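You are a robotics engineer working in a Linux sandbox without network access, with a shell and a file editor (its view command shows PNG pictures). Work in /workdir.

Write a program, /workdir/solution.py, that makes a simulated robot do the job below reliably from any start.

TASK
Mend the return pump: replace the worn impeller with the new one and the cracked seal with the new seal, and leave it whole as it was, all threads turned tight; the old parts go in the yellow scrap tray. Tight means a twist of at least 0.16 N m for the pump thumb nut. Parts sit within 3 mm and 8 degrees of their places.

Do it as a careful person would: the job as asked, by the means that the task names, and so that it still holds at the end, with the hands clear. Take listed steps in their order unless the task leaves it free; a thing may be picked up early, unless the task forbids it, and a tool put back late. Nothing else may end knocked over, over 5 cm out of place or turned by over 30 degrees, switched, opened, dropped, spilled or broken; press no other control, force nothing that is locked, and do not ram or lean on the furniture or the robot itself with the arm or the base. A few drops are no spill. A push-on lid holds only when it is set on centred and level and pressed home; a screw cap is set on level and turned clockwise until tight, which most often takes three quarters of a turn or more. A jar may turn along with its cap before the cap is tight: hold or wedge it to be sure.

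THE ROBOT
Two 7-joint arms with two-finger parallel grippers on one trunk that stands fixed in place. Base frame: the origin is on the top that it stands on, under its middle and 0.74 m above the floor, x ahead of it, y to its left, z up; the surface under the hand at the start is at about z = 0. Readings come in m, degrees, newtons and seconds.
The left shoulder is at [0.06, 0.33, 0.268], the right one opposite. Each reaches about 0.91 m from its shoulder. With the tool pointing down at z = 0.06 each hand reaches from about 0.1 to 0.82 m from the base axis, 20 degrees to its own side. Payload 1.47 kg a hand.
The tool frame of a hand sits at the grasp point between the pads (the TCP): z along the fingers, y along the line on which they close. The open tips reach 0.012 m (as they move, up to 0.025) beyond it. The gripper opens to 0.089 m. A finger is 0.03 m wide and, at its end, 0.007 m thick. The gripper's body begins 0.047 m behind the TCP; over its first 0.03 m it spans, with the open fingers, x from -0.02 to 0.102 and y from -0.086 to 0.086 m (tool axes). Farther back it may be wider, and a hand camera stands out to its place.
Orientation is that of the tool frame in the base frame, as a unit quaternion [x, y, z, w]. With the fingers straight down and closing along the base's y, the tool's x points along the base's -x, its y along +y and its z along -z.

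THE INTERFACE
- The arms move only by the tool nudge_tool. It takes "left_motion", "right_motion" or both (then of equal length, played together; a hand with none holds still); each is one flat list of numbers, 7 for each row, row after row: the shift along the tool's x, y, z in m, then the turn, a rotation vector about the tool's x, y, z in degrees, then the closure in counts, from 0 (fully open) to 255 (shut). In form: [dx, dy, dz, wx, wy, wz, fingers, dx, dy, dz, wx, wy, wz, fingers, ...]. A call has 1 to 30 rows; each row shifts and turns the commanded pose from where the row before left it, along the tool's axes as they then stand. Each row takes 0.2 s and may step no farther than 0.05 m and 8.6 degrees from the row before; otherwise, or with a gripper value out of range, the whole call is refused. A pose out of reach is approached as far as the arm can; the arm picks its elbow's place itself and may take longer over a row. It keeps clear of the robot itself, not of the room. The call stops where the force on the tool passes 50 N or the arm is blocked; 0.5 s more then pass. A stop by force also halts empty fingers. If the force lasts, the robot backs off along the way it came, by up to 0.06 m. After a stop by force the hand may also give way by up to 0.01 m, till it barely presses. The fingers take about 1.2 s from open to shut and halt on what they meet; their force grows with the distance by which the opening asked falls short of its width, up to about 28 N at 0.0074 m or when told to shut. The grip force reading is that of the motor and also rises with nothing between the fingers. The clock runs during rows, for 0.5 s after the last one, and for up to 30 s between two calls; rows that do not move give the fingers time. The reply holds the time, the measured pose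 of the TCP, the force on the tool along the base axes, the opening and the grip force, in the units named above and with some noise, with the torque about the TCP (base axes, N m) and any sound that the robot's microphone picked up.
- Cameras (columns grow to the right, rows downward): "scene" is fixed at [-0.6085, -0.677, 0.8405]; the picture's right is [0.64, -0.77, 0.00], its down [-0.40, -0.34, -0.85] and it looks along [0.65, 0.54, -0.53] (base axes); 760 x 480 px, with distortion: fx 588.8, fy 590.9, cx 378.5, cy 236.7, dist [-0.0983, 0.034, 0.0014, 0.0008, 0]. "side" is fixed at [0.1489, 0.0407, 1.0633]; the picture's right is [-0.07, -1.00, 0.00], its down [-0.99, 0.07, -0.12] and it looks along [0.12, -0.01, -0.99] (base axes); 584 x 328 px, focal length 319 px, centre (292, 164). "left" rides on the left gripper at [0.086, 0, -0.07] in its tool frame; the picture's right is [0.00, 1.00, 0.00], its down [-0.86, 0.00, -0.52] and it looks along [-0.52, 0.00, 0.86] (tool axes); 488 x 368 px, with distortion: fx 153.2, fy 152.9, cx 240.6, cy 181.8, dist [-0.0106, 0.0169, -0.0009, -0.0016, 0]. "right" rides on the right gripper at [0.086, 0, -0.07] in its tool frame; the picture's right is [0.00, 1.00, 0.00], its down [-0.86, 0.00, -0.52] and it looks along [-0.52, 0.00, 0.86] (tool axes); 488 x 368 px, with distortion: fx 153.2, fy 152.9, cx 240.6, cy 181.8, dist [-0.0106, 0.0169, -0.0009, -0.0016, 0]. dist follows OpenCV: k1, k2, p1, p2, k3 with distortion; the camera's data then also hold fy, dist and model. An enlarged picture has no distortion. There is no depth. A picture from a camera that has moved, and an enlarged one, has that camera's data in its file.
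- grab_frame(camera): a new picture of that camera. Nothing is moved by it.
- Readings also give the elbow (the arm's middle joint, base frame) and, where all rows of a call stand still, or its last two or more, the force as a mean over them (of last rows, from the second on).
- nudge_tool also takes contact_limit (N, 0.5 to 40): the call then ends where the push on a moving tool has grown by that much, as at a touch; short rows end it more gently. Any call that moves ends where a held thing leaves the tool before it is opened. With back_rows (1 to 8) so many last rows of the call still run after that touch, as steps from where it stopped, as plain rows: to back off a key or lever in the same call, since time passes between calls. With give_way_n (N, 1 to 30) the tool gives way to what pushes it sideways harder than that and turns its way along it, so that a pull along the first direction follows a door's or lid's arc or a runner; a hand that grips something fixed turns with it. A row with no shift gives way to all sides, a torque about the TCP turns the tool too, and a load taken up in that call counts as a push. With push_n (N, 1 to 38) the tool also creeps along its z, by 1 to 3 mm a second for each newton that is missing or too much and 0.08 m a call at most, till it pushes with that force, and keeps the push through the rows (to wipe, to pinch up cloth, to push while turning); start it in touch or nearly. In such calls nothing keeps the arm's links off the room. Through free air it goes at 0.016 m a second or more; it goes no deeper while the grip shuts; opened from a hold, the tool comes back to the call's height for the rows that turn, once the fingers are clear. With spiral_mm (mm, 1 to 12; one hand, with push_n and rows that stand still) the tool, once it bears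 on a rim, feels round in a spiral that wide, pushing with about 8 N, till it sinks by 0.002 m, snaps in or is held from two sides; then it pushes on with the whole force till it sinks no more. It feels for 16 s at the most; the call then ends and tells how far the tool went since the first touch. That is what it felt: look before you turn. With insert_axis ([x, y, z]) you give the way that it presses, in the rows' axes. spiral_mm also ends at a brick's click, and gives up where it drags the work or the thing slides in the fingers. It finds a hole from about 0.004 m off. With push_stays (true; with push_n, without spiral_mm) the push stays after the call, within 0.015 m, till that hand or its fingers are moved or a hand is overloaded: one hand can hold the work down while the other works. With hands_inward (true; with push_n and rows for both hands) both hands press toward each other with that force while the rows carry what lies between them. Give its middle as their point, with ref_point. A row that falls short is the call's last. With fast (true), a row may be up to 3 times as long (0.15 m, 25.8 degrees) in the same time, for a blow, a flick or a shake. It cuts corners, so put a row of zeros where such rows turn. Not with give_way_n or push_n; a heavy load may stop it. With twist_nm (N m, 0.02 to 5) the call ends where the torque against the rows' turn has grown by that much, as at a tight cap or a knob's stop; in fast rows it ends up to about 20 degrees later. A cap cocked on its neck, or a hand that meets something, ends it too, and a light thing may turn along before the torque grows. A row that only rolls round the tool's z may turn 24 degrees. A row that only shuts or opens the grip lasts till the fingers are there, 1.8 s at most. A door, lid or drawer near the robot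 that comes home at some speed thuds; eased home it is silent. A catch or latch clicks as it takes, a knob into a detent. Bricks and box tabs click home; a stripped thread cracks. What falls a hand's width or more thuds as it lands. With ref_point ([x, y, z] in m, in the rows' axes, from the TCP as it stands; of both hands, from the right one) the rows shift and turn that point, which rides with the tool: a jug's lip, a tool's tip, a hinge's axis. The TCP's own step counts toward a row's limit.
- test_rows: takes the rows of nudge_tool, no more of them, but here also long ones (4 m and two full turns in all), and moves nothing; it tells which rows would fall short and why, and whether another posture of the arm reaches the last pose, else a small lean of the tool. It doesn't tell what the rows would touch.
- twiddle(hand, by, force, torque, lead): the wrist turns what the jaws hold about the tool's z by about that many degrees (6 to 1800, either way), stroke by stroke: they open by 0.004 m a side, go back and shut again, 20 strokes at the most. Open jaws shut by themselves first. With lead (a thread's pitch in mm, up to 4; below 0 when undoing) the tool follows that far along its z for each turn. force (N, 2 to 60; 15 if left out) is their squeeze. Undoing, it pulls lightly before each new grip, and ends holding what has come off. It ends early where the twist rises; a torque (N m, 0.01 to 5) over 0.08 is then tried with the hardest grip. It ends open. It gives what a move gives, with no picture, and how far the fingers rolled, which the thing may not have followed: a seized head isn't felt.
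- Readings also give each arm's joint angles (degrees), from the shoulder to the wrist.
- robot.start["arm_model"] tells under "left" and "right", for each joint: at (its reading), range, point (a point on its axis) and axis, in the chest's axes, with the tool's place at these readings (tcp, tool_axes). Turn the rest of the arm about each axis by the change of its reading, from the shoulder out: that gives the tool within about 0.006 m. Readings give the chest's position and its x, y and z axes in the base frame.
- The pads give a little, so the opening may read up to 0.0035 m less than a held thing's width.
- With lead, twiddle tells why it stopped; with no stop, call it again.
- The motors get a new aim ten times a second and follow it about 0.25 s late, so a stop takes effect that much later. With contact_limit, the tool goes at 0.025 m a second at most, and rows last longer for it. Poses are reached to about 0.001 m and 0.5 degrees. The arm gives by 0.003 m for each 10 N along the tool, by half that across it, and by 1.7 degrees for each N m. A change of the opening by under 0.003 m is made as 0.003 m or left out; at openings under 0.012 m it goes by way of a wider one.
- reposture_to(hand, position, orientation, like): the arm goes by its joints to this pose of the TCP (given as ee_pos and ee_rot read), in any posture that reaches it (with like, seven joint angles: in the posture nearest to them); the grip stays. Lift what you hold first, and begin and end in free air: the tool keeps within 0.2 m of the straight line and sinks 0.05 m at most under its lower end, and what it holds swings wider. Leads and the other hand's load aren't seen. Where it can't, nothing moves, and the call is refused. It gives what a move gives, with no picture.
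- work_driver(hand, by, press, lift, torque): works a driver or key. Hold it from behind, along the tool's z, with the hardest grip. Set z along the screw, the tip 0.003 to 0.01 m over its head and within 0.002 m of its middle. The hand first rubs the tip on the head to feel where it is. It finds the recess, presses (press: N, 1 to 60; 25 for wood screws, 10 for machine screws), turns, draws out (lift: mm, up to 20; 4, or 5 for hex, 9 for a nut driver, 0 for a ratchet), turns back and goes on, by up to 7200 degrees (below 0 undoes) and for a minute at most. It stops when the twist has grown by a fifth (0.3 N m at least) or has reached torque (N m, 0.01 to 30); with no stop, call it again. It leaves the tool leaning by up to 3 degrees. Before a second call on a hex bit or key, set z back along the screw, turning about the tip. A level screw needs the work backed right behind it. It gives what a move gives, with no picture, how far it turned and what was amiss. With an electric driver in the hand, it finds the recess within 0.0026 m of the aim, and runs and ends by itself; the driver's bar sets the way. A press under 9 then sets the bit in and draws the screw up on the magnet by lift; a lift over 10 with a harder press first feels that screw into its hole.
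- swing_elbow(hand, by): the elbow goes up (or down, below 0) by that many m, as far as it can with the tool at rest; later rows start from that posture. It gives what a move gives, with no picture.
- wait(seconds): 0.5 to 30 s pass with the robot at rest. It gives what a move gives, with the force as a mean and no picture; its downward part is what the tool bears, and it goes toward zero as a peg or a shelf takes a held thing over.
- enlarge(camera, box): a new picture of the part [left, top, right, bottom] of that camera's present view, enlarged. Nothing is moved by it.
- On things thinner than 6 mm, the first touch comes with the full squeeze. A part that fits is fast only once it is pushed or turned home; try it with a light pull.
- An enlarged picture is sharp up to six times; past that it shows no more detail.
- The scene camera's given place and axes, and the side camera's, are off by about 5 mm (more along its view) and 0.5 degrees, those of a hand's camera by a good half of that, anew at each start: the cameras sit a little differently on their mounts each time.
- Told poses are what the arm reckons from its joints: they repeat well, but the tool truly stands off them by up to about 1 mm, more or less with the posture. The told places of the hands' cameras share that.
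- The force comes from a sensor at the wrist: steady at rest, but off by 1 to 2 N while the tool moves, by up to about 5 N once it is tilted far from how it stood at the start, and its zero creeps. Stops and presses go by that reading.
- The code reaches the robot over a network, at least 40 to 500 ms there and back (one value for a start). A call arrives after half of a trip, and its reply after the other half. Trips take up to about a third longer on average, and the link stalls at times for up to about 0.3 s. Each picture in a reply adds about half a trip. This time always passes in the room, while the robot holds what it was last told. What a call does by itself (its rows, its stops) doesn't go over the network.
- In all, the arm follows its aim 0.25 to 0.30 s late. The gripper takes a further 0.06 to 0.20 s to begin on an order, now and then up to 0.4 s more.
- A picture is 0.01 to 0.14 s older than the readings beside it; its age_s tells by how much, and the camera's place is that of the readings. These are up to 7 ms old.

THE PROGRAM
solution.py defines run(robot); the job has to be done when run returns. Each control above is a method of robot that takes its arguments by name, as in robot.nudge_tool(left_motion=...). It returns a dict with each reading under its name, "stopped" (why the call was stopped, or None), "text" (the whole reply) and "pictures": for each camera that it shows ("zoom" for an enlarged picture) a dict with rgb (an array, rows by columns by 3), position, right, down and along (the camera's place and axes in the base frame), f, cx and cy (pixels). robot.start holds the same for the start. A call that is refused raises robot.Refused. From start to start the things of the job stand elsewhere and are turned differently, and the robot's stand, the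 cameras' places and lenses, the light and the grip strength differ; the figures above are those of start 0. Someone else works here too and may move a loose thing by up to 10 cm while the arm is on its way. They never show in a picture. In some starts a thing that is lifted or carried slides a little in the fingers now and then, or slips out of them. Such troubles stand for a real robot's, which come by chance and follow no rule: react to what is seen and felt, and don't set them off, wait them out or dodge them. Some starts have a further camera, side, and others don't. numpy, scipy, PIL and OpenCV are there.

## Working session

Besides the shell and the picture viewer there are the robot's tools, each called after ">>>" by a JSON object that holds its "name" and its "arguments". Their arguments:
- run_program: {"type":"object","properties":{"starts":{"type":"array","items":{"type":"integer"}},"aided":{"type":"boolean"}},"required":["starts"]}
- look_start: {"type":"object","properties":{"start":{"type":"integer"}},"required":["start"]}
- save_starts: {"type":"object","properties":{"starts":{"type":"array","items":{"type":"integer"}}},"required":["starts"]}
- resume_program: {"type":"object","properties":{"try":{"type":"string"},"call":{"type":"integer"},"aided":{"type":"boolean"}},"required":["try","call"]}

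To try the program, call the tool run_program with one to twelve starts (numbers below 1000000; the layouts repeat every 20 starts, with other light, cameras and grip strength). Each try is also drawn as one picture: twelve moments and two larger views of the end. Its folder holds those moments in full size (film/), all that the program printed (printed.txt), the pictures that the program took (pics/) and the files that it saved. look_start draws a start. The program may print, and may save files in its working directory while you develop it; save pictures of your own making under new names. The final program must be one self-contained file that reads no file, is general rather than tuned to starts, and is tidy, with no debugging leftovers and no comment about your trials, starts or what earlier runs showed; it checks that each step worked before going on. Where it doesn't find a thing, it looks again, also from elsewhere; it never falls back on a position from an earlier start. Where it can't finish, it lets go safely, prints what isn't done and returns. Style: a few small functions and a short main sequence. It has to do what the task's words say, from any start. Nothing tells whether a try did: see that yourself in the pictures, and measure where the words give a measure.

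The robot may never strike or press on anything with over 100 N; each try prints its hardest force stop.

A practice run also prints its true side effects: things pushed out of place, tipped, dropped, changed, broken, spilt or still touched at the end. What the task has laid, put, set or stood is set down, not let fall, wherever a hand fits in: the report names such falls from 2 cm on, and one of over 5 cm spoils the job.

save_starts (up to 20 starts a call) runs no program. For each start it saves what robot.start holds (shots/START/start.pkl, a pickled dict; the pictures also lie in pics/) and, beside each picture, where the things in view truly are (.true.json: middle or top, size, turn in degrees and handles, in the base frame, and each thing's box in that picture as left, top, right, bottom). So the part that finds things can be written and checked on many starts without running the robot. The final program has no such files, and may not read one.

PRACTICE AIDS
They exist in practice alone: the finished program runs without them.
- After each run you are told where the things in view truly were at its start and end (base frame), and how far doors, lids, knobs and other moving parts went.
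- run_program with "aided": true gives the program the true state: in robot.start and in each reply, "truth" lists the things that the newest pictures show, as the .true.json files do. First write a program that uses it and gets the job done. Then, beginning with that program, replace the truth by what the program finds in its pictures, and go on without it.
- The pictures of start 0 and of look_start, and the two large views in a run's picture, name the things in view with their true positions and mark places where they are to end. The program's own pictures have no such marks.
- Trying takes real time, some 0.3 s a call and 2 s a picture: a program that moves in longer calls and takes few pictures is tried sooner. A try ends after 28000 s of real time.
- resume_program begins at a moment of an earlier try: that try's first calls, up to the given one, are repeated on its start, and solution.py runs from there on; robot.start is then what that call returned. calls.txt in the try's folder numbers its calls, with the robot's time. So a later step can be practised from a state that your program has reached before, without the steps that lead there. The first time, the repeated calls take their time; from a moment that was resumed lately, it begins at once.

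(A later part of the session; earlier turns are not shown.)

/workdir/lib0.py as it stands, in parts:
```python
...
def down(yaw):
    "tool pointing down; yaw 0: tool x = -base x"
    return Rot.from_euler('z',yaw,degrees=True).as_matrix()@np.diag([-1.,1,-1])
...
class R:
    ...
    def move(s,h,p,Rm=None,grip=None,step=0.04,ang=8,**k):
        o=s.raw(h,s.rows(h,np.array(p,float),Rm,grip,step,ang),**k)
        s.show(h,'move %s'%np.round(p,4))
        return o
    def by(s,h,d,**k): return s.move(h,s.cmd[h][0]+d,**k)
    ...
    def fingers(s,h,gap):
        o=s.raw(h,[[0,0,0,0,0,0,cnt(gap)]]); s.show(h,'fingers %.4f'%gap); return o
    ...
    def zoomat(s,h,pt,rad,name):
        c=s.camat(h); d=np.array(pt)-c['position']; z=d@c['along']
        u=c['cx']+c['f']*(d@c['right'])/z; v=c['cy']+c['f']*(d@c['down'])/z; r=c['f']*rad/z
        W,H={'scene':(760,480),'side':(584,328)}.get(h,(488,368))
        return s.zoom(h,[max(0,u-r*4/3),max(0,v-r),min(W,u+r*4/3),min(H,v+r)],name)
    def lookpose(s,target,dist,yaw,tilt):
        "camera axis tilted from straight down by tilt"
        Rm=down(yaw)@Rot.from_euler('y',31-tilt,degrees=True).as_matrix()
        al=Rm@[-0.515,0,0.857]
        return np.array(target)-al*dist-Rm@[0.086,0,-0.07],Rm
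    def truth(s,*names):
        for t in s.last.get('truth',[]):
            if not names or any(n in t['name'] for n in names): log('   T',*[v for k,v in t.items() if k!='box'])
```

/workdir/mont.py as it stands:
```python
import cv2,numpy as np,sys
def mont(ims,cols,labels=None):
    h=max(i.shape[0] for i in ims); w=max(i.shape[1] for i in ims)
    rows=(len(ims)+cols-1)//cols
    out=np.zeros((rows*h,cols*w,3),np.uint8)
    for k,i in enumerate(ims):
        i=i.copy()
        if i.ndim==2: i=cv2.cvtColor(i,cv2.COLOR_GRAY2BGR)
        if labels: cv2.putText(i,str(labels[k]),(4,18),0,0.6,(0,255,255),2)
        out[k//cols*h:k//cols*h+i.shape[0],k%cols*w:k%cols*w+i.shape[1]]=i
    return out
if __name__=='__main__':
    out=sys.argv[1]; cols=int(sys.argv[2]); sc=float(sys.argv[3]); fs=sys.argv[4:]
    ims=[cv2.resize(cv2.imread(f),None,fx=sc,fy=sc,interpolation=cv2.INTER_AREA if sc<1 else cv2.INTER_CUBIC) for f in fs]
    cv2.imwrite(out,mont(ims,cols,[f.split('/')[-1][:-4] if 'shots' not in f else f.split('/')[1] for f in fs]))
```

>>> {"name": "resume_program", "arguments": {"try": "006_start0", "call": 156, "aided": true}}

```text
start 0: the program ran to its end; ended at 302 s after 36 calls; force stops 0; side effects: none; picture: runs/007_start0/film.png
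truly, at the start (base frame, m): new seal middle [0.273, -0.354, 0.02], turned -78.0 degrees; new impeller middle [0.27, -0.054, 0.026], turned -58.0 degrees; pump cover middle [0.197, -0.03, 0.108], turned -90.0 degrees; pump thumb nut middle [0.21, 0.018, 0.118], turned -90.0 degrees; pump thumb nut middle [0.21, -0.078, 0.118], turned -90.0 degrees; svc scrap top [0.188, 0.192, 0.004], turned -54.0 degrees; pump leaflet middle [0.561, 0.042, 0.133], turned -99.0 degrees; spares board middle [0.264, -0.315, 0.016], turned -78.0 degrees
truly, at the end (base frame, m): new seal middle [0.273, -0.354, 0.02], turned -78.0 degrees; new impeller middle [0.27, -0.054, 0.026], turned -58.0 degrees; pump cover middle [0.348, -0.17, 0.025], turned -90.0 degrees; pump thumb nut middle [0.15, -0.161, 0.009], turned 0.0 degrees; pump thumb nut middle [0.201, -0.16, 0.009], turned -8.0 degrees; worn impeller middle [0.185, 0.179, 0.02], turned -134.0 degrees; cracked seal middle [0.21, -0.03, 0.081], turned -90.0 degrees; svc scrap top [0.188, 0.192, 0.004], turned -54.0 degrees; yellow scrap tray middle [0.188, 0.192, 0.015], turned -54.0 degrees; spares board middle [0.264, -0.315, 0.016], turned -78.0 degrees; pump leaflet middle [0.561, 0.042, 0.133], turned -99.0 degrees
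```

```bash
cd /workdir; D=$(ls -d runs/*|tail -1); echo $D; cat $D/log.txt | cut -c1-170;  rm v/a.png; python3 mont.py v/a.png 4 1 runs/006_start0/{stud,covtop,covgrip,covup}.png $D/{covtable,intop,inobl,impgrip,impup,intop2,inobl2}.png
```

```text
runs/007_start0
move [ 0.36 -0.17  0.2 ] r [0.3603, -0.1705, 0.1998] yaw -0 F [0.1, -0.3, -1.0] M [0.04, 0.01, -0.01] gap 0.03 27.4 q [112, -71, -62, 139, -56, 93, -103] t 261.5 
move [ 0.36 -0.17  0.08] r [0.3605, -0.1697, 0.0797] yaw -0 F [0.1, -0.8, -1.3] M [0.12, 0.0, 0.0] gap 0.03 27.9 q [112, -74, -81, 148, -74, 82, -100] t 262.7 
move [ 0.36 -0.17  0.04] r [0.3607, -0.1698, 0.0591] yaw -0 F [0.4, -0.6, -0.2] M [0.1, 0.03, -0.01] gap 0.03 28.0 q [113, -74, -85, 148, -77, 79, -99] t 265.7 ["right jo
   T pump cover [0.348, -0.17, 0.025] [0.114, 0.084, 0.05] -90.0 0 [0.0, 0.05]
fingers 0.0600 r [0.3607, -0.1698, 0.0591] yaw -0 F [-0.1, -0.6, -0.2] M [0.09, -0.03, 0.0] gap 0.06 0.2 q [113, -74, -85, 148, -77, 79, -99] t 267.1 
   T pump cover [0.348, -0.17, 0.025] [0.114, 0.084, 0.05] -90.0 0 [0.0, 0.05]
move [ 0.36 -0.17  0.12] r [0.3592, -0.1699, 0.1202] yaw -0 F [0.2, -0.1, 0.0] M [0.01, 0.02, -0.01] gap 0.06 0.0 q [111, -73, -74, 146, -67, 85, -101] t 268.1 
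move [ 0.36 -0.17  0.2 ] r [0.3598, -0.1703, 0.2003] yaw -0 F [0.4, -0.9, 0.0] M [0.12, 0.05, -0.01] gap 0.06 0.1 q [112, -71, -61, 139, -56, 93, -103] t 269.2 
move [ 0.2477 -0.03    0.1607] r [0.2474, -0.0293, 0.1607] yaw -0 F [0.2, -0.8, -0.2] M [0.12, 0.05, -0.06] gap 0.06 0.0 q [144, -69, -81, 127, -37, 85, -92] t 270.8 
move [ 0.1902 -0.03    0.1581] r [0.1903, -0.0303, 0.1575] yaw -0 F [0.2, -0.3, -0.2] M [0.04, 0.01, 0.0] gap 0.06 0.1 q [139, -50, -58, 151, -58, 75, -63] t 272.7 
move [ 0.21 -0.03  0.2 ] r [0.2096, -0.03, 0.2001] yaw -0 F [0.5, -0.2, 0.0] M [0.04, 0.05, -0.01] gap 0.06 0.1 q [138, -58, -60, 142, -48, 81, -75] t 273.8 
move [ 0.21 -0.03  0.16] r [0.2105, -0.0302, 0.1599] yaw -90 F [0.4, -0.5, -0.3] M [0.05, 0.03, -0.01] gap 0.06 0.1 q [124, -38, -57, 147, -36, 62, 3] t 276.9 
fingers 0.0500 r [0.2103, -0.0301, 0.16] yaw -90 F [0.5, -0.3, -0.4] M [0.04, 0.06, -0.01] gap 0.0501 0.0 q [124, -38, -57, 147, -36, 62, 3] t 278.1 
move [ 0.21 -0.03  0.11] r [0.2103, -0.0298, 0.1107] yaw -90 F [0.1, -1.1, -0.4] M [0.16, 0.0, 0.0] gap 0.0501 0.2 q [128, -33, -66, 151, -40, 52, 4] t 279.1 
fingers 0.0000 r [0.21, -0.0296, 0.1105] yaw -90 F [0.1, -0.7, -0.1] M [0.11, 0.0, 0.0] gap 0.0381 27.7 q [128, -33, -66, 151, -40, 51, 4] t 280.6 
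move [ 0.2101 -0.0298  0.1144] r [0.2099, -0.0301, 0.1146] yaw -90 F [-0.1, -0.5, -1.0] M [0.07, -0.03, 0.0] gap 0.0381 27.9 q [128, -34, -65, 151, -39, 52, 4] t 281.6 
   T worn impeller [0.21, -0.03, 0.074] [0.038, 0.038, 0.052] -90.0 0 [0.048, 0.1]
move [ 0.21   -0.0299  0.1185] r [0.2098, -0.0303, 0.1184] yaw -90 F [0.3, -0.2, -1.1] M [0.03, 0.03, -0.01] gap 0.0381 27.9 q [127, -34, -64, 151, -39, 53, 4] t 282.4 
   T worn impeller [0.21, -0.031, 0.078] [0.038, 0.038, 0.052] -90.0 0 [0.052, 0.104]
move [ 0.2099 -0.0301  0.1224] r [0.2096, -0.0299, 0.1224] yaw -90 F [0.1, -0.6, -0.8] M [0.1, 0.0, 0.0] gap 0.0381 27.8 q [127, -35, -63, 150, -39, 54, 4] t 283.1 
   T worn impeller [0.21, -0.03, 0.082] [0.038, 0.038, 0.052] -90.0 0 [0.056, 0.108]
move [ 0.2098 -0.03    0.1264] r [0.2099, -0.0301, 0.1265] yaw -90 F [0.3, -0.6, -0.5] M [0.09, 0.03, 0.0] gap 0.0381 27.6 q [126, -35, -62, 150, -39, 55, 4] t 283.9 
   T worn impeller [0.21, -0.031, 0.086] [0.038, 0.038, 0.052] -90.0 0 [0.06, 0.112]
move [ 0.2098 -0.03    0.1305] r [0.2098, -0.03, 0.1307] yaw -90 F [0.2, -0.6, -0.5] M [0.1, 0.01, -0.01] gap 0.0381 27.9 q [126, -36, -62, 150, -38, 56, 4] t 284.8 
   T worn impeller [0.21, -0.03, 0.09] [0.038, 0.038, 0.052] -90.0 0 [0.064, 0.116]
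move [ 0.2098 -0.03    0.1346] r [0.2101, -0.0304, 0.1346] yaw -90 F [0.5, -0.3, -0.8] M [0.05, 0.05, 0.0] gap 0.0381 27.8 q [125, -36, -61, 150, -38, 57, 3] t 285.5 
   T worn impeller [0.21, -0.031, 0.094] [0.038, 0.038, 0.052] -90.0 0 [0.068, 0.12]
move [ 0.2099 -0.0302  0.1646] r [0.2096, -0.0303, 0.1641] yaw -90 F [0.1, -0.1, -1.0] M [0.02, 0.01, -0.01] gap 0.0381 28.2 q [124, -39, -56, 147, -36, 63, 3] t 286.3 
   T worn impeller [0.209, -0.031, 0.124] [0.038, 0.038, 0.052] -90.0 0 [0.097, 0.15]
move [0.188 0.192 0.2  ] r [0.1889, 0.1923, 0.1996] yaw -90 F [0.3, -0.6, -0.9] M [0.1, 0.04, 0.0] gap 0.0381 27.9 q [120, 21, -51, 103, 18, 64, -26] t 288.7 
move [0.188 0.192 0.08 ] r [0.1881, 0.192, 0.0799] yaw -90 F [0.6, -0.4, -0.9] M [0.07, 0.07, -0.01] gap 0.0381 28.0 q [116, 32, -44, 110, 28, 50, -33] t 289.9 
move [0.188 0.192 0.04 ] r [0.1881, 0.1919, 0.0642] yaw -90 F [0.4, -0.6, -1.0] M [0.08, 0.05, 0.0] gap 0.0381 28.0 q [114, 33, -42, 111, 30, 48, -34] t 292.5 ["right joi
   T worn impeller [0.188, 0.178, 0.029] [0.038, 0.038, 0.052] -90.0 43 [-0.003, 0.061]
fingers 0.0600 r [0.1881, 0.192, 0.0642] yaw -90 F [0.4, -0.3, -0.6] M [0.05, 0.05, 0.0] gap 0.0597 0.0 q [114, 33, -42, 111, 30, 48, -34] t 293.7 
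move [0.1881 0.1919 0.1842] r [0.1877, 0.191, 0.1842] yaw -90 F [0.3, -0.4, -1.0] M [0.06, 0.05, 0.0] gap 0.0597 0.0 q [120, 22, -50, 105, 18, 62, -26] t 294.9 
   T worn impeller [0.185, 0.179, 0.02] [0.038, 0.038, 0.052] -134.0 76 [-0.009, 0.048]
move [ 0.21 -0.03  0.2 ] r [0.2106, -0.0297, 0.1996] yaw 0 F [0.3, -1.0, -0.3] M [0.16, 0.02, 0.0] gap 0.0597 0.0 q [117, -37, -47, 144, -30, 66, -91] t 298.0 
move [ 0.2477 -0.03    0.1607] r [0.2477, -0.029, 0.1609] yaw -0 F [0.3, -0.6, -0.4] M [0.09, 0.06, -0.05] gap 0.0597 0.1 q [138, -37, -86, 130, -11, 71, -116] t 299.4 
   T worn impeller [0.185, 0.179, 0.02] [0.038, 0.038, 0.052] -134.0 76 [-0.009, 0.048]
   T cracked seal [0.21, -0.03, 0.081] [0.054, 0.054, 0.005] -90.0 0 [0.078, 0.083]
move [ 0.2043 -0.03    0.1439] r [0.2052, -0.0307, 0.1432] yaw -0 F [0.2, -0.5, -0.3] M [0.07, 0.0, 0.01] gap 0.0597 0.0 q [111, -29, -40, 154, -41, 53, -78] t 301.3 
move [ 0.21 -0.03  0.2 ] r [0.209, -0.0295, 0.201] yaw -0 F [0.6, -0.6, -0.1] M [0.09, 0.08, 0.0] gap 0.0597 0.0 q [115, -36, -46, 144, -28, 65, -93] t 302.4 
```

View /workdir/v/a.png

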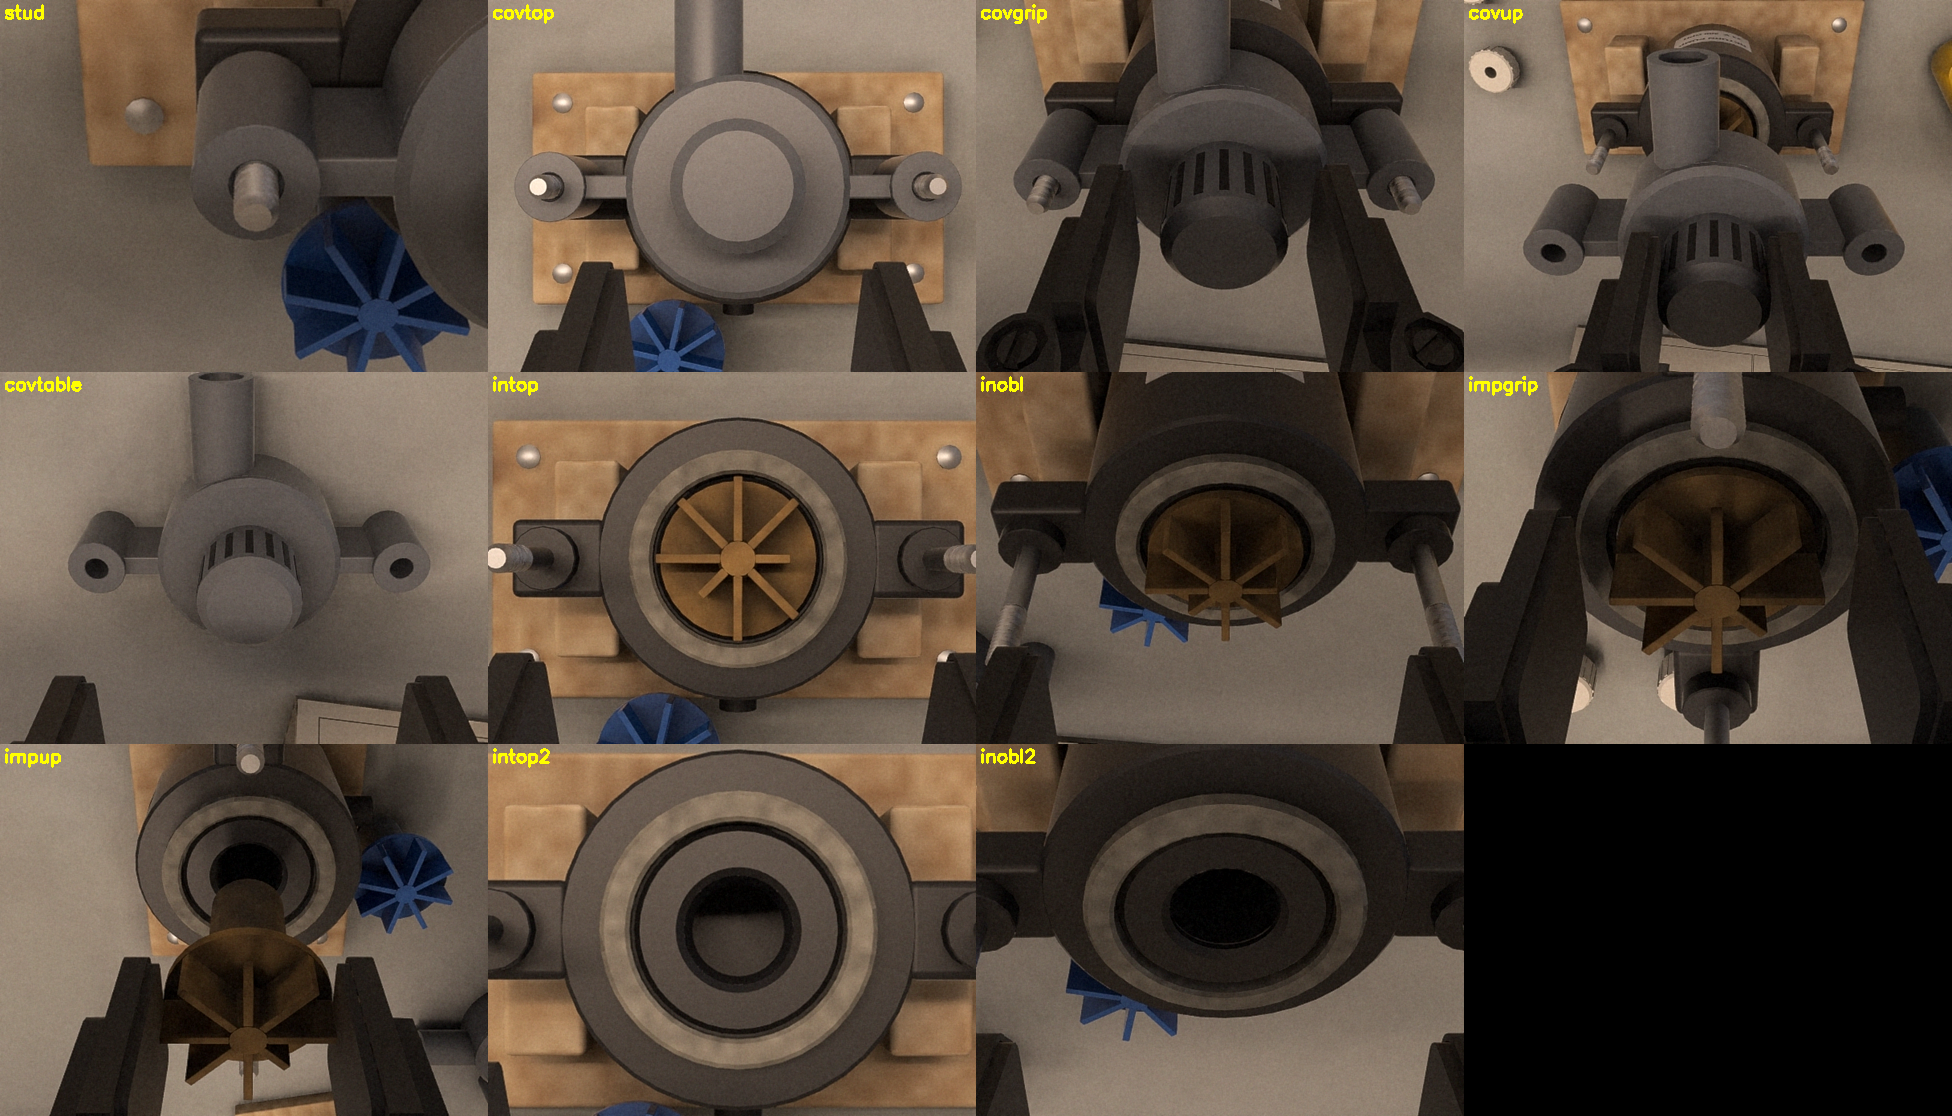

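```bash
cd /workdir; tail -1 runs/007_start0/calls.txt; cat > body.py <<'E'
def run(robot):
    r=R(robot); h='right'
    r.fingers(h,0.066)
    r.move(h,[0.21,-0.03,0.14],down(-90))
    r.move(h,[0.21,-0.03,0.106],down(-90))
    r.move(h,[0.21,-0.03,0.09],step=0.002,contact_limit=2.5)
    r.move(h,[0.21,-0.03,0.1015])
    r.zoomat(h,[0.21,-0.03,0.08],0.035,'s0')
    for g in (0.057,0.053,0.050):
        r.fingers(h,g); r.truth('crack'); r.zoomat(h,[0.21,-0.03,0.08],0.035,'s%d'%(g*1000))
    for i in range(3):
        r.by(h,[0,0,0.003]); r.truth('crack')
    r.by(h,[0,0,0.03]); r.truth('crack'); r.zoomat(h,[0.21,-0.03,0.1],0.04,'sup')
    r.fingers(h,0.046); r.zoomat(h,[0.21,-0.03,0.1],0.04,'sup46'); r.truth('crack')
    r.move(h,[0.21,-0.03,0.2])
    r.move(h,[0.165,0.225,0.2],down(-90))
    r.move(h,[0.165,0.225,0.06]);
    r.move(h,[0.165,0.225,0.02],step=0.002,contact_limit=2.5); r.truth('crack')
    r.fingers(h,0.06); r.by(h,[0,0,0.15]); r.truth('crack','worn')
    r.zoomat(h,[0.188,0.192,0.0],0.08,'tray')
    r.move(h,[0.21,-0.03,0.2],down(0))
    p,Rm=r.lookpose([0.21,-0.03,0.08],0.18,0,0)
    r.move(h,p,Rm); r.zoomat(h,[0.21,-0.03,0.08],0.035,'baretop')
    p,Rm=r.lookpose([0.21,-0.03,0.08],0.15,0,50)
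    r.move(h,p,Rm); r.zoomat(h,[0.21,-0.03,0.08],0.035,'bareobl')
    r.move(h,[0.21,-0.03,0.2],down(0))
    r.move(h,[0.273,-0.354,0.2],down(0))
    r.move(h,[0.273,-0.354,0.08],down(12)); r.zoomat(h,[0.273,-0.354,0.02],0.04,'ns0')
    r.fingers(h,0.066)
    r.move(h,[0.273,-0.354,0.08],down(-78))
    r.move(h,[0.273,-0.354,0.0405],down(-78)); r.zoomat(h,[0.273,-0.354,0.02],0.04,'ns1')
E
cat lib0.py body.py > solution.py
```

```text
192 302.4 s nudge_tool
```

>>> {"name": "resume_program", "arguments": {"try": "007_start0", "call": 192, "aided": true}}

```text
start 0: the program ran to its end; ended at 351 s after 39 calls; force stops 0; side effects: none; picture: runs/008_start0/film.png
truly, at the start (base frame, m): new seal middle [0.273, -0.354, 0.02], turned -78.0 degrees; new impeller middle [0.27, -0.054, 0.026], turned -58.0 degrees; pump cover middle [0.197, -0.03, 0.108], turned -90.0 degrees; pump thumb nut middle [0.21, 0.018, 0.118], turned -90.0 degrees; pump thumb nut middle [0.21, -0.078, 0.118], turned -90.0 degrees; svc scrap top [0.188, 0.192, 0.004], turned -54.0 degrees; pump leaflet middle [0.561, 0.042, 0.133], turned -99.0 degrees; spares board middle [0.264, -0.315, 0.016], turned -78.0 degrees
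truly, at the end (base frame, m): new seal middle [0.273, -0.354, 0.02], turned -78.0 degrees; new impeller middle [0.27, -0.054, 0.026], turned -58.0 degrees; pump cover middle [0.348, -0.17, 0.025], turned -90.0 degrees; pump thumb nut middle [0.15, -0.161, 0.009], turned 0.0 degrees; worn impeller middle [0.185, 0.178, 0.019], turned -129.0 degrees; cracked seal middle [0.21, -0.03, 0.082], turned -90.0 degrees; svc scrap top [0.188, 0.192, 0.004], turned -54.0 degrees; spares board middle [0.264, -0.315, 0.016], turned -78.0 degrees; yellow scrap tray middle [0.188, 0.192, 0.015], turned -54.0 degrees
```

```bash
cd /workdir; D=$(ls -d runs/*|tail -1); echo $D; cat $D/log.txt | sed 's/ M \[[^]]*\]//; s/ q \[[^]]*\]//' | cut -c1-130;  rm v/a.png; python3 mont.py v/a.png 4 0.9 $D/{s0,s53,s50,sup,sup46,tray,baretop,bareobl,ns0,ns1}.png
```

```text
runs/008_start0
fingers 0.0660 r [0.2089, -0.0295, 0.2008] yaw 0 F [0.1, -0.3, -0.5] gap 0.0657 0.0 t 303.6 
move [ 0.21 -0.03  0.14] r [0.211, -0.0305, 0.1393] yaw -90 F [0.4, -0.4, -0.2] gap 0.0657 0.0 t 306.6 
move [ 0.21  -0.03   0.106] r [0.2095, -0.03, 0.1062] yaw -90 F [0.4, -0.1, -0.3] gap 0.0657 0.0 t 307.4 
move [ 0.21 -0.03  0.09] r [0.2098, -0.0304, 0.0979] yaw -90 F [-0.2, -0.6, 0.4] gap 0.0657 0.1 t 309.3 ["right joints allow a tur
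move [ 0.21   -0.03    0.1015] r [0.2096, -0.0305, 0.1009] yaw -90 F [0.0, -0.5, -0.6] gap 0.0657 0.0 t 310.1 
fingers 0.0570 r [0.2095, -0.0304, 0.1009] yaw -90 F [0.0, -0.5, -0.5] gap 0.0567 0.1 t 311.4 
   T cracked seal [0.21, -0.03, 0.081] [0.054, 0.054, 0.005] -90.0 0 [0.078, 0.083]
fingers 0.0530 r [0.21, -0.0304, 0.1017] yaw -90 F [1.7, -1.2, -1.4] gap 0.054 3.2 t 312.8 
   T cracked seal [0.21, -0.03, 0.081] [0.054, 0.054, 0.005] -90.0 0 [0.078, 0.083]
fingers 0.0500 r [0.2097, -0.0299, 0.1018] yaw -90 F [0.8, -0.6, -0.4] gap 0.054 12.0 t 313.9 
   T cracked seal [0.21, -0.03, 0.081] [0.054, 0.054, 0.005] -90.0 0 [0.078, 0.083]
move [ 0.2097 -0.0301  0.1044] r [0.2101, -0.0299, 0.1045] yaw -90 F [0.3, -0.6, -0.7] gap 0.0492 0.8 t 314.9 ["right joints allow
   T cracked seal [0.21, -0.03, 0.082] [0.054, 0.054, 0.005] -90.0 1 [0.079, 0.085]
move [ 0.2101 -0.0299  0.1075] r [0.2102, -0.03, 0.1078] yaw -90 F [0.4, -0.6, -0.4] gap 0.0489 0.1 t 315.7 
   T cracked seal [0.21, -0.03, 0.082] [0.054, 0.054, 0.005] -90.0 0 [0.079, 0.084]
move [ 0.2101 -0.0299  0.1106] r [0.2102, -0.03, 0.1107] yaw -90 F [0.1, -0.3, -0.5] gap 0.0489 0.0 t 316.5 
   T cracked seal [0.21, -0.03, 0.082] [0.054, 0.054, 0.005] -90.0 0 [0.079, 0.084]
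move [ 0.2102 -0.03    0.1407] r [0.2098, -0.0308, 0.1407] yaw -90 F [0.1, -0.4, -0.4] gap 0.0489 0.0 t 317.3 
   T cracked seal [0.21, -0.03, 0.082] [0.054, 0.054, 0.005] -90.0 0 [0.079, 0.084]
fingers 0.0460 r [0.2101, -0.0307, 0.1408] yaw -90 F [0.4, -0.7, -0.7] gap 0.0456 0.1 t 318.7 
   T cracked seal [0.21, -0.03, 0.082] [0.054, 0.054, 0.005] -90.0 0 [0.079, 0.084]
move [ 0.21 -0.03  0.2 ] r [0.2096, -0.0298, 0.2004] yaw -90 F [0.3, -0.1, -0.3] gap 0.0456 0.0 t 319.8 
move [0.165 0.225 0.2  ] r [0.1649, 0.2265, 0.2002] yaw -90 F [0.4, -0.1, -0.5] gap 0.0456 0.0 t 321.8 
move [0.165 0.225 0.06 ] r [0.1646, 0.2244, 0.0608] yaw -90 F [0.2, -0.8, -0.8] gap 0.0456 0.0 t 324.0 
move [0.165 0.225 0.02 ] r [0.1645, 0.2241, 0.0273] yaw -90 F [0.4, -0.3, -0.2] gap 0.0456 0.6 t 328.4 ["right joints allow a turn
   T cracked seal [0.21, -0.03, 0.082] [0.054, 0.054, 0.005] -90.0 0 [0.079, 0.084]
fingers 0.0600 r [0.1645, 0.224, 0.0265] yaw -90 F [0.4, -0.5, -0.4] gap 0.0597 0.1 t 330.3 
move [0.1645 0.2241 0.177 ] r [0.1643, 0.2233, 0.1764] yaw -90 F [0.2, -0.3, -1.0] gap 0.0597 0.0 t 331.7 
   T worn impeller [0.185, 0.178, 0.019] [0.038, 0.038, 0.052] -129.0 77 [-0.008, 0.047]
   T cracked seal [0.21, -0.03, 0.082] [0.054, 0.054, 0.005] -90.0 0 [0.079, 0.084]
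move [ 0.21 -0.03  0.2 ] r [0.211, -0.0296, 0.199] yaw 0 F [0.1, -0.7, -0.3] gap 0.0597 0.0 t 335.6 
move [ 0.2477 -0.03    0.1557] r [0.2467, -0.031, 0.1558] yaw -0 F [0.0, -0.7, -0.4] gap 0.0597 0.0 t 337.8 
move [ 0.1992 -0.03    0.1382] r [0.1988, -0.0302, 0.1381] yaw -0 F [0.3, -0.3, -0.2] gap 0.0597 0.0 t 339.9 
move [ 0.21 -0.03  0.2 ] r [0.2098, -0.0301, 0.2009] yaw -0 F [0.4, -0.5, -0.1] gap 0.0597 0.1 t 341.2 
move [ 0.273 -0.354  0.2  ] r [0.2727, -0.3534, 0.2008] yaw -0 F [0.0, -0.6, -0.7] gap 0.0597 0.0 t 344.4 
move [ 0.273 -0.354  0.08 ] r [0.2737, -0.3539, 0.0798] yaw 12 F [0.5, -0.4, -0.2] gap 0.0597 0.0 t 346.0 
fingers 0.0660 r [0.2737, -0.3539, 0.0797] yaw 12 F [0.4, -0.3, -0.4] gap 0.0657 0.0 t 347.1 
move [ 0.273 -0.354  0.08 ] r [0.2735, -0.3539, 0.0793] yaw -78 F [0.2, -0.7, -0.5] gap 0.0657 0.2 t 350.2 
move [ 0.273  -0.354   0.0405] r [0.2731, -0.3544, 0.0412] yaw -78 F [0.1, -0.2, -0.1] gap 0.0657 0.0 t 351.0 
```

View /workdir/v/a.png

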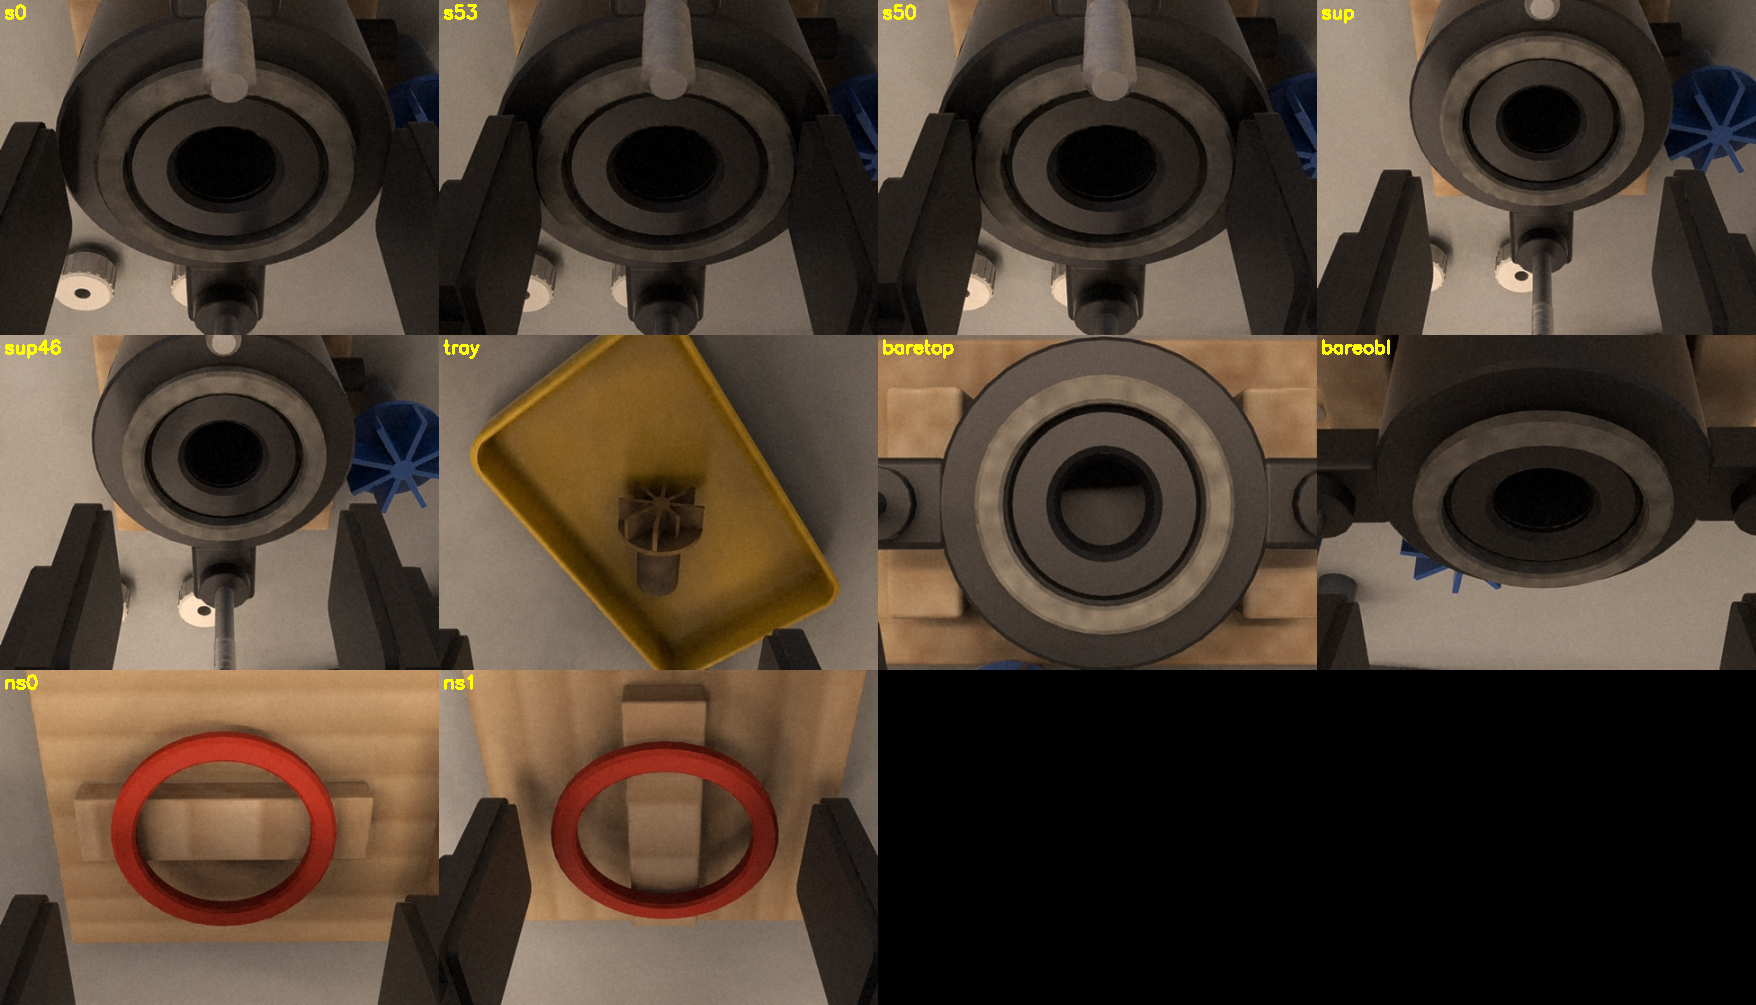

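```bash
cd /workdir; cat > body.py <<'E'
def run(robot):
    r=R(robot); h='right'
    r.fingers(h,0.060)
    r.move(h,[0.21,-0.03,0.14],down(-90))
    r.move(h,[0.21,-0.03,0.106],down(-90))
    r.move(h,[0.21,-0.03,0.09],step=0.002,contact_limit=2.5)
    r.by(h,[0,0,0.0013])
    r.fingers(h,0.0); r.truth('crack')
    for i in range(7):
        r.by(h,[0,0,0.001]); r.truth('crack')
    r.by(h,[0,0,0.03]); r.truth('crack'); r.zoomat(h,[0.21,-0.03,0.11],0.04,'sup')
    r.move(h,[0.21,-0.03,0.2])
    r.move(h,[0.165,0.225,0.2],down(-90))
    r.move(h,[0.165,0.225,0.06]);
    r.move(h,[0.165,0.225,0.02],step=0.002,contact_limit=2.5); r.truth('crack')
    r.fingers(h,0.06); r.by(h,[0,0,0.15]); r.truth('crack','worn')
    r.zoomat(h,[0.188,0.192,0.0],0.08,'tray')
    r.move(h,[0.21,-0.03,0.2],down(0))
    p,Rm=r.lookpose([0.21,-0.03,0.08],0.18,0,0)
    r.move(h,p,Rm); r.zoomat(h,[0.21,-0.03,0.08],0.035,'baretop')
    p,Rm=r.lookpose([0.21,-0.03,0.08],0.15,0,50)
    r.move(h,p,Rm); r.zoomat(h,[0.21,-0.03,0.08],0.035,'bareobl')
    r.move(h,[0.21,-0.03,0.2],down(0))
    r.move(h,[0.273,-0.354,0.2],down(0))
    r.fingers(h,0.066)
    r.move(h,[0.273,-0.354,0.08],down(-78))
    r.move(h,[0.273,-0.354,0.040],down(-78))
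    r.fingers(h,0.0); r.truth('new seal'); r.zoomat(h,[0.273,-0.354,0.02],0.035,'ns1')
    r.by(h,[0,0,0.02]); r.truth('new seal')
    r.by(h,[0,0,0.12]); r.truth('new seal');r.zoomat(h,r.cmd[h][0]-[0,0,0.02],0.035,'ns2')
    r.move(h,[0.21,-0.03,0.18],down(-90))
    r.move(h,[0.21,-0.03,0.11]); r.truth('new seal');r.zoomat(h,r.cmd[h][0]-[0,0,0.02],0.035,'ns3')
    for i in range(11):
        o=r.by(h,[0,0,-0.001]); r.truth('new seal')
        if o[h+'_force'][2]>25: break
    r.zoomat(h,r.cmd[h][0]-[0,0,0.02],0.035,'ns4')
E
cat lib0.py body.py > solution.py
```

```text
(no output)
```

>>> {"name": "resume_program", "arguments": {"try": "007_start0", "call": 192, "aided": true}}

```text
start 0: the program ran to its end; ended at 366 s after 52 calls; force stops 0; side effects: svc seal is still touched; picture: runs/009_start0/film.png
truly, at the start (base frame, m): new seal middle [0.273, -0.354, 0.02], turned -78.0 degrees; new impeller middle [0.27, -0.054, 0.026], turned -58.0 degrees; pump cover middle [0.197, -0.03, 0.108], turned -90.0 degrees; pump thumb nut middle [0.21, 0.018, 0.118], turned -90.0 degrees; pump thumb nut middle [0.21, -0.078, 0.118], turned -90.0 degrees; svc scrap top [0.188, 0.192, 0.004], turned -54.0 degrees; pump leaflet middle [0.561, 0.042, 0.133], turned -99.0 degrees; spares board middle [0.264, -0.315, 0.016], turned -78.0 degrees
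truly, at the end (base frame, m): new seal middle [0.21, -0.032, 0.085], turned -90.0 degrees; new impeller middle [0.27, -0.054, 0.026], turned -58.0 degrees; pump cover middle [0.348, -0.17, 0.025], turned -90.0 degrees; pump thumb nut middle [0.15, -0.161, 0.009], turned 0.0 degrees; pump thumb nut middle [0.201, -0.16, 0.009], turned -8.0 degrees; worn impeller middle [0.186, 0.179, 0.019], turned -130.0 degrees; cracked seal middle [0.164, 0.211, 0.03], turned -90.0 degrees; svc scrap top [0.188, 0.192, 0.004], turned -54.0 degrees; yellow scrap tray middle [0.188, 0.192, 0.015], turned -54.0 degrees; spares board middle [0.264, -0.315, 0.016], turned -78.0 degrees; pump leaflet middle [0.561, 0.042, 0.133], turned -99.0 degrees
```

```bash
cd /workdir; D=$(ls -d runs/*|tail -1); echo $D; cat $D/log.txt | sed 's/ M \[[^]]*\]//; s/ q \[[^]]*\]//; s/\[0.054, 0.054, 0.005\]//;s/ t .*//' | cut -c1-130;  rm v/a.png; python3 mont.py v/a.png 4 0.9 $D/{sup,tray,baretop,bareobl,ns1,ns2,ns3,ns4}.png
```

```text
runs/009_start0
fingers 0.0600 r [0.2089, -0.0295, 0.2006] yaw 0 F [0.2, -0.5, -0.3] gap 0.0597 0.0
move [ 0.21 -0.03  0.14] r [0.2107, -0.0303, 0.1392] yaw -90 F [0.4, -0.3, -0.1] gap 0.0597 0.0
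move [ 0.21  -0.03   0.106] r [0.21, -0.0306, 0.1064] yaw -90 F [0.3, -1.1, -0.4] gap 0.0597 0.0
move [ 0.21 -0.03  0.09] r [0.2101, -0.031, 0.0993] yaw -90 F [0.6, -0.7, 0.0] gap 0.0597 0.2
move [ 0.2101 -0.031   0.1006] r [0.2099, -0.0308, 0.1003] yaw -90 F [0.6, -0.4, -0.3] gap 0.0597 0.1
fingers 0.0000 r [0.2098, -0.0307, 0.1007] yaw -90 F [0.4, -0.6, -0.1] gap 0.054 27.2
   T cracked seal [0.21, -0.03, 0.081]  -90.0 0 [0.078, 0.083]
move [ 0.2099 -0.0308  0.1016] r [0.2101, -0.0301, 0.1033] yaw -90 F [1.3, -0.6, 0.1] gap 0.0432 0.1
   T cracked seal [0.207, -0.041, 0.101]  -79.0 57 [0.068, 0.135]
move [ 0.2101 -0.0301  0.1043] r [0.21, -0.03, 0.1025] yaw -90 F [-0.8, -1.2, 1.6] gap 0.0408 27.6
   T cracked seal [0.21, -0.049, 0.095]  -109.0 37 [0.07, 0.12]
move [ 0.21   -0.03    0.1035] r [0.21, -0.0299, 0.1026] yaw -90 F [0.9, 1.1, -3.3] gap 0.0405 27.4
   T cracked seal [0.21, -0.049, 0.094]  -110.0 34 [0.071, 0.118]
move [ 0.21   -0.03    0.1045] r [0.2101, -0.0299, 0.1027] yaw -90 F [1.4, 1.6, -5.5] gap 0.0405 27.1
   T cracked seal [0.21, -0.048, 0.094]  -109.0 34 [0.071, 0.118]
move [ 0.21   -0.03    0.1055] r [0.2103, -0.0295, 0.1061] yaw -90 F [-2.1, -0.5, 0.2] gap 0.0345 4.0
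   T cracked seal [0.211, -0.049, 0.099]  -105.0 48 [0.069, 0.129]
move [ 0.21   -0.03    0.1065] r [0.2104, -0.0299, 0.1067] yaw -90 F [0.5, -0.3, -0.1] gap 0.0051 13.0
   T cracked seal [0.211, -0.043, 0.107]  -90.0 89 [0.074, 0.14]
move [ 0.2104 -0.0299  0.1077] r [0.2104, -0.03, 0.1075] yaw -90 F [0.2, -0.4, -0.2] gap 0.0051 26.5
   T cracked seal [0.21, -0.043, 0.108]  -90.0 89 [0.075, 0.141]
move [ 0.2104 -0.0299  0.1376] r [0.2102, -0.0299, 0.1365] yaw -90 F [0.1, -0.5, -0.6] gap 0.0051 26.8
   T cracked seal [0.211, -0.043, 0.137]  -90.0 90 [0.104, 0.17]
move [ 0.21 -0.03  0.2 ] r [0.2096, -0.0303, 0.1996] yaw -90 F [0.5, -0.3, -0.6] gap 0.0051 26.8
move [0.165 0.225 0.2  ] r [0.1658, 0.2244, 0.2009] yaw -90 F [0.3, -0.3, -0.7] gap 0.0051 27.0
move [0.165 0.225 0.06 ] r [0.1644, 0.2261, 0.0603] yaw -90 F [0.4, -0.6, -0.4] gap 0.0051 27.0
move [0.165 0.225 0.02 ] r [0.1644, 0.2244, 0.0297] yaw -90 F [0.2, -0.4, 0.0] gap 0.0051 26.6
   T cracked seal [0.165, 0.211, 0.03]  -90.0 90 [-0.003, 0.063]
fingers 0.0600 r [0.1643, 0.2243, 0.0295] yaw -90 F [0.1, -0.6, -0.4] gap 0.0597 0.0
move [0.1644 0.2244 0.1796] r [0.1646, 0.2235, 0.1798] yaw -90 F [0.0, -0.2, -0.4] gap 0.0597 0.1
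   T worn impeller [0.186, 0.179, 0.019] [0.038, 0.038, 0.052] -130.0 77 [-0.008, 0.047]
   T cracked seal [0.164, 0.211, 0.03]  -90.0 90 [-0.003, 0.063]
move [ 0.21 -0.03  0.2 ] r [0.2103, -0.0304, 0.1993] yaw 0 F [0.1, -0.5, -0.5] gap 0.0597 0.1
move [ 0.2477 -0.03    0.1557] r [0.2483, -0.0299, 0.1555] yaw 0 F [0.1, -0.9, -0.3] gap 0.0597 0.1
move [ 0.1992 -0.03    0.1382] r [0.2002, -0.0297, 0.1384] yaw 0 F [0.4, -0.6, 0.0] gap 0.0597 0.0
move [ 0.21 -0.03  0.2 ] r [0.21, -0.0295, 0.1986] yaw 0 F [0.4, -0.7, -0.5] gap 0.0597 0.0
move [ 0.273 -0.354  0.2  ] r [0.2734, -0.3553, 0.1998] yaw 0 F [0.2, -0.4, 0.1] gap 0.0597 0.1
fingers 0.0660 r [0.2735, -0.3553, 0.1999] yaw 0 F [0.0, -0.4, -0.2] gap 0.0657 0.0
move [ 0.273 -0.354  0.08 ] r [0.2728, -0.3539, 0.0805] yaw -78 F [0.1, -0.7, -0.1] gap 0.0657 0.0
move [ 0.273 -0.354  0.04 ] r [0.2724, -0.3535, 0.0397] yaw -78 F [0.3, -0.5, -0.4] gap 0.0657 0.1
fingers 0.0000 r [0.2724, -0.3534, 0.0407] yaw -78 F [0.3, -0.8, 1.3] gap 0.0252 28.2
   T new seal [0.272, -0.355, 0.02]  -78.0 0 [0.017, 0.022]
move [ 0.2728 -0.3538  0.0599] r [0.2722, -0.3537, 0.0603] yaw -78 F [0.0, -0.5, -0.3] gap 0.0252 27.8
   T new seal [0.272, -0.355, 0.039]  -78.0 0 [0.037, 0.042]
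move [ 0.2725 -0.3538  0.18  ] r [0.2723, -0.3536, 0.1802] yaw -78 F [0.5, -0.6, -0.9] gap 0.0252 27.4
   T new seal [0.273, -0.354, 0.159]  -78.0 0 [0.156, 0.162]
move [ 0.21 -0.03  0.18] r [0.2097, -0.0299, 0.1807] yaw -90 F [0.2, -0.4, -0.8] gap 0.0252 28.1
move [ 0.21 -0.03  0.11] r [0.21, -0.0308, 0.1104] yaw -90 F [0.2, -0.5, -0.6] gap 0.0252 28.1
   T new seal [0.21, -0.032, 0.09]  -90.0 0 [0.087, 0.092]
move [ 0.21   -0.0303  0.1092] r [0.2098, -0.0305, 0.1092] yaw -90 F [0.4, -0.2, -0.5] gap 0.0252 28.4
   T new seal [0.21, -0.031, 0.088]  -90.0 0 [0.085, 0.091]
move [ 0.2099 -0.0304  0.1082] r [0.2098, -0.0304, 0.1079] yaw -90 F [0.1, -0.9, -0.9] gap 0.0252 27.2
   T new seal [0.21, -0.032, 0.087]  -90.0 0 [0.084, 0.089]
move [ 0.2099 -0.0304  0.1071] r [0.2098, -0.0303, 0.108] yaw -90 F [0.2, -0.7, -0.5] gap 0.0252 27.8
   T new seal [0.21, -0.032, 0.087]  -90.0 0 [0.084, 0.09]
move [ 0.2098 -0.0304  0.1064] r [0.2098, -0.0303, 0.1068] yaw -90 F [0.6, -0.4, -0.5] gap 0.0252 28.2
   T new seal [0.21, -0.032, 0.086]  -90.0 0 [0.083, 0.088]
move [ 0.2098 -0.0303  0.1056] r [0.2098, -0.0304, 0.1063] yaw -90 F [-0.4, -1.6, 2.5] gap 0.0252 28.3
   T new seal [0.21, -0.032, 0.085]  -90.0 0 [0.083, 0.088]
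move [ 0.2098 -0.0303  0.1046] r [0.2098, -0.0304, 0.1063] yaw -90 F [-0.6, -2.6, 4.7] gap 0.0252 27.9
   T new seal [0.21, -0.032, 0.085]  -90.0 0 [0.083, 0.088]
move [ 0.2098 -0.0303  0.1036] r [0.2098, -0.0304, 0.1063] yaw -90 F [-1.4, -3.9, 7.4] gap 0.0252 28.1
   T new seal [0.21, -0.032, 0.085]  -90.0 0 [0.083, 0.088]
move [ 0.2098 -0.0303  0.1026] r [0.2098, -0.0304, 0.1063] yaw -90 F [-1.9, -4.9, 10.2] gap 0.0252 27.9
   T new seal [0.21, -0.032, 0.085]  -90.0 0 [0.083, 0.088]
move [ 0.2098 -0.0303  0.1016] r [0.2098, -0.0304, 0.1063] yaw -90 F [-2.5, -6.3, 12.5] gap 0.0252 28.0
   T new seal [0.21, -0.032, 0.085]  -90.0 0 [0.083, 0.088]
move [ 0.2098 -0.0303  0.1006] r [0.2098, -0.0304, 0.1062] yaw -90 F [-3.1, -7.4, 15.1] gap 0.0252 28.5
   T new seal [0.21, -0.032, 0.085]  -90.0 0 [0.083, 0.088]
move [ 0.2098 -0.0303  0.0996] r [0.2098, -0.0304, 0.1062] yaw -90 F [-3.7, -8.6, 17.7] gap 0.0252 28.0
   T new seal [0.21, -0.032, 0.085]  -90.0 0 [0.083, 0.088]
```

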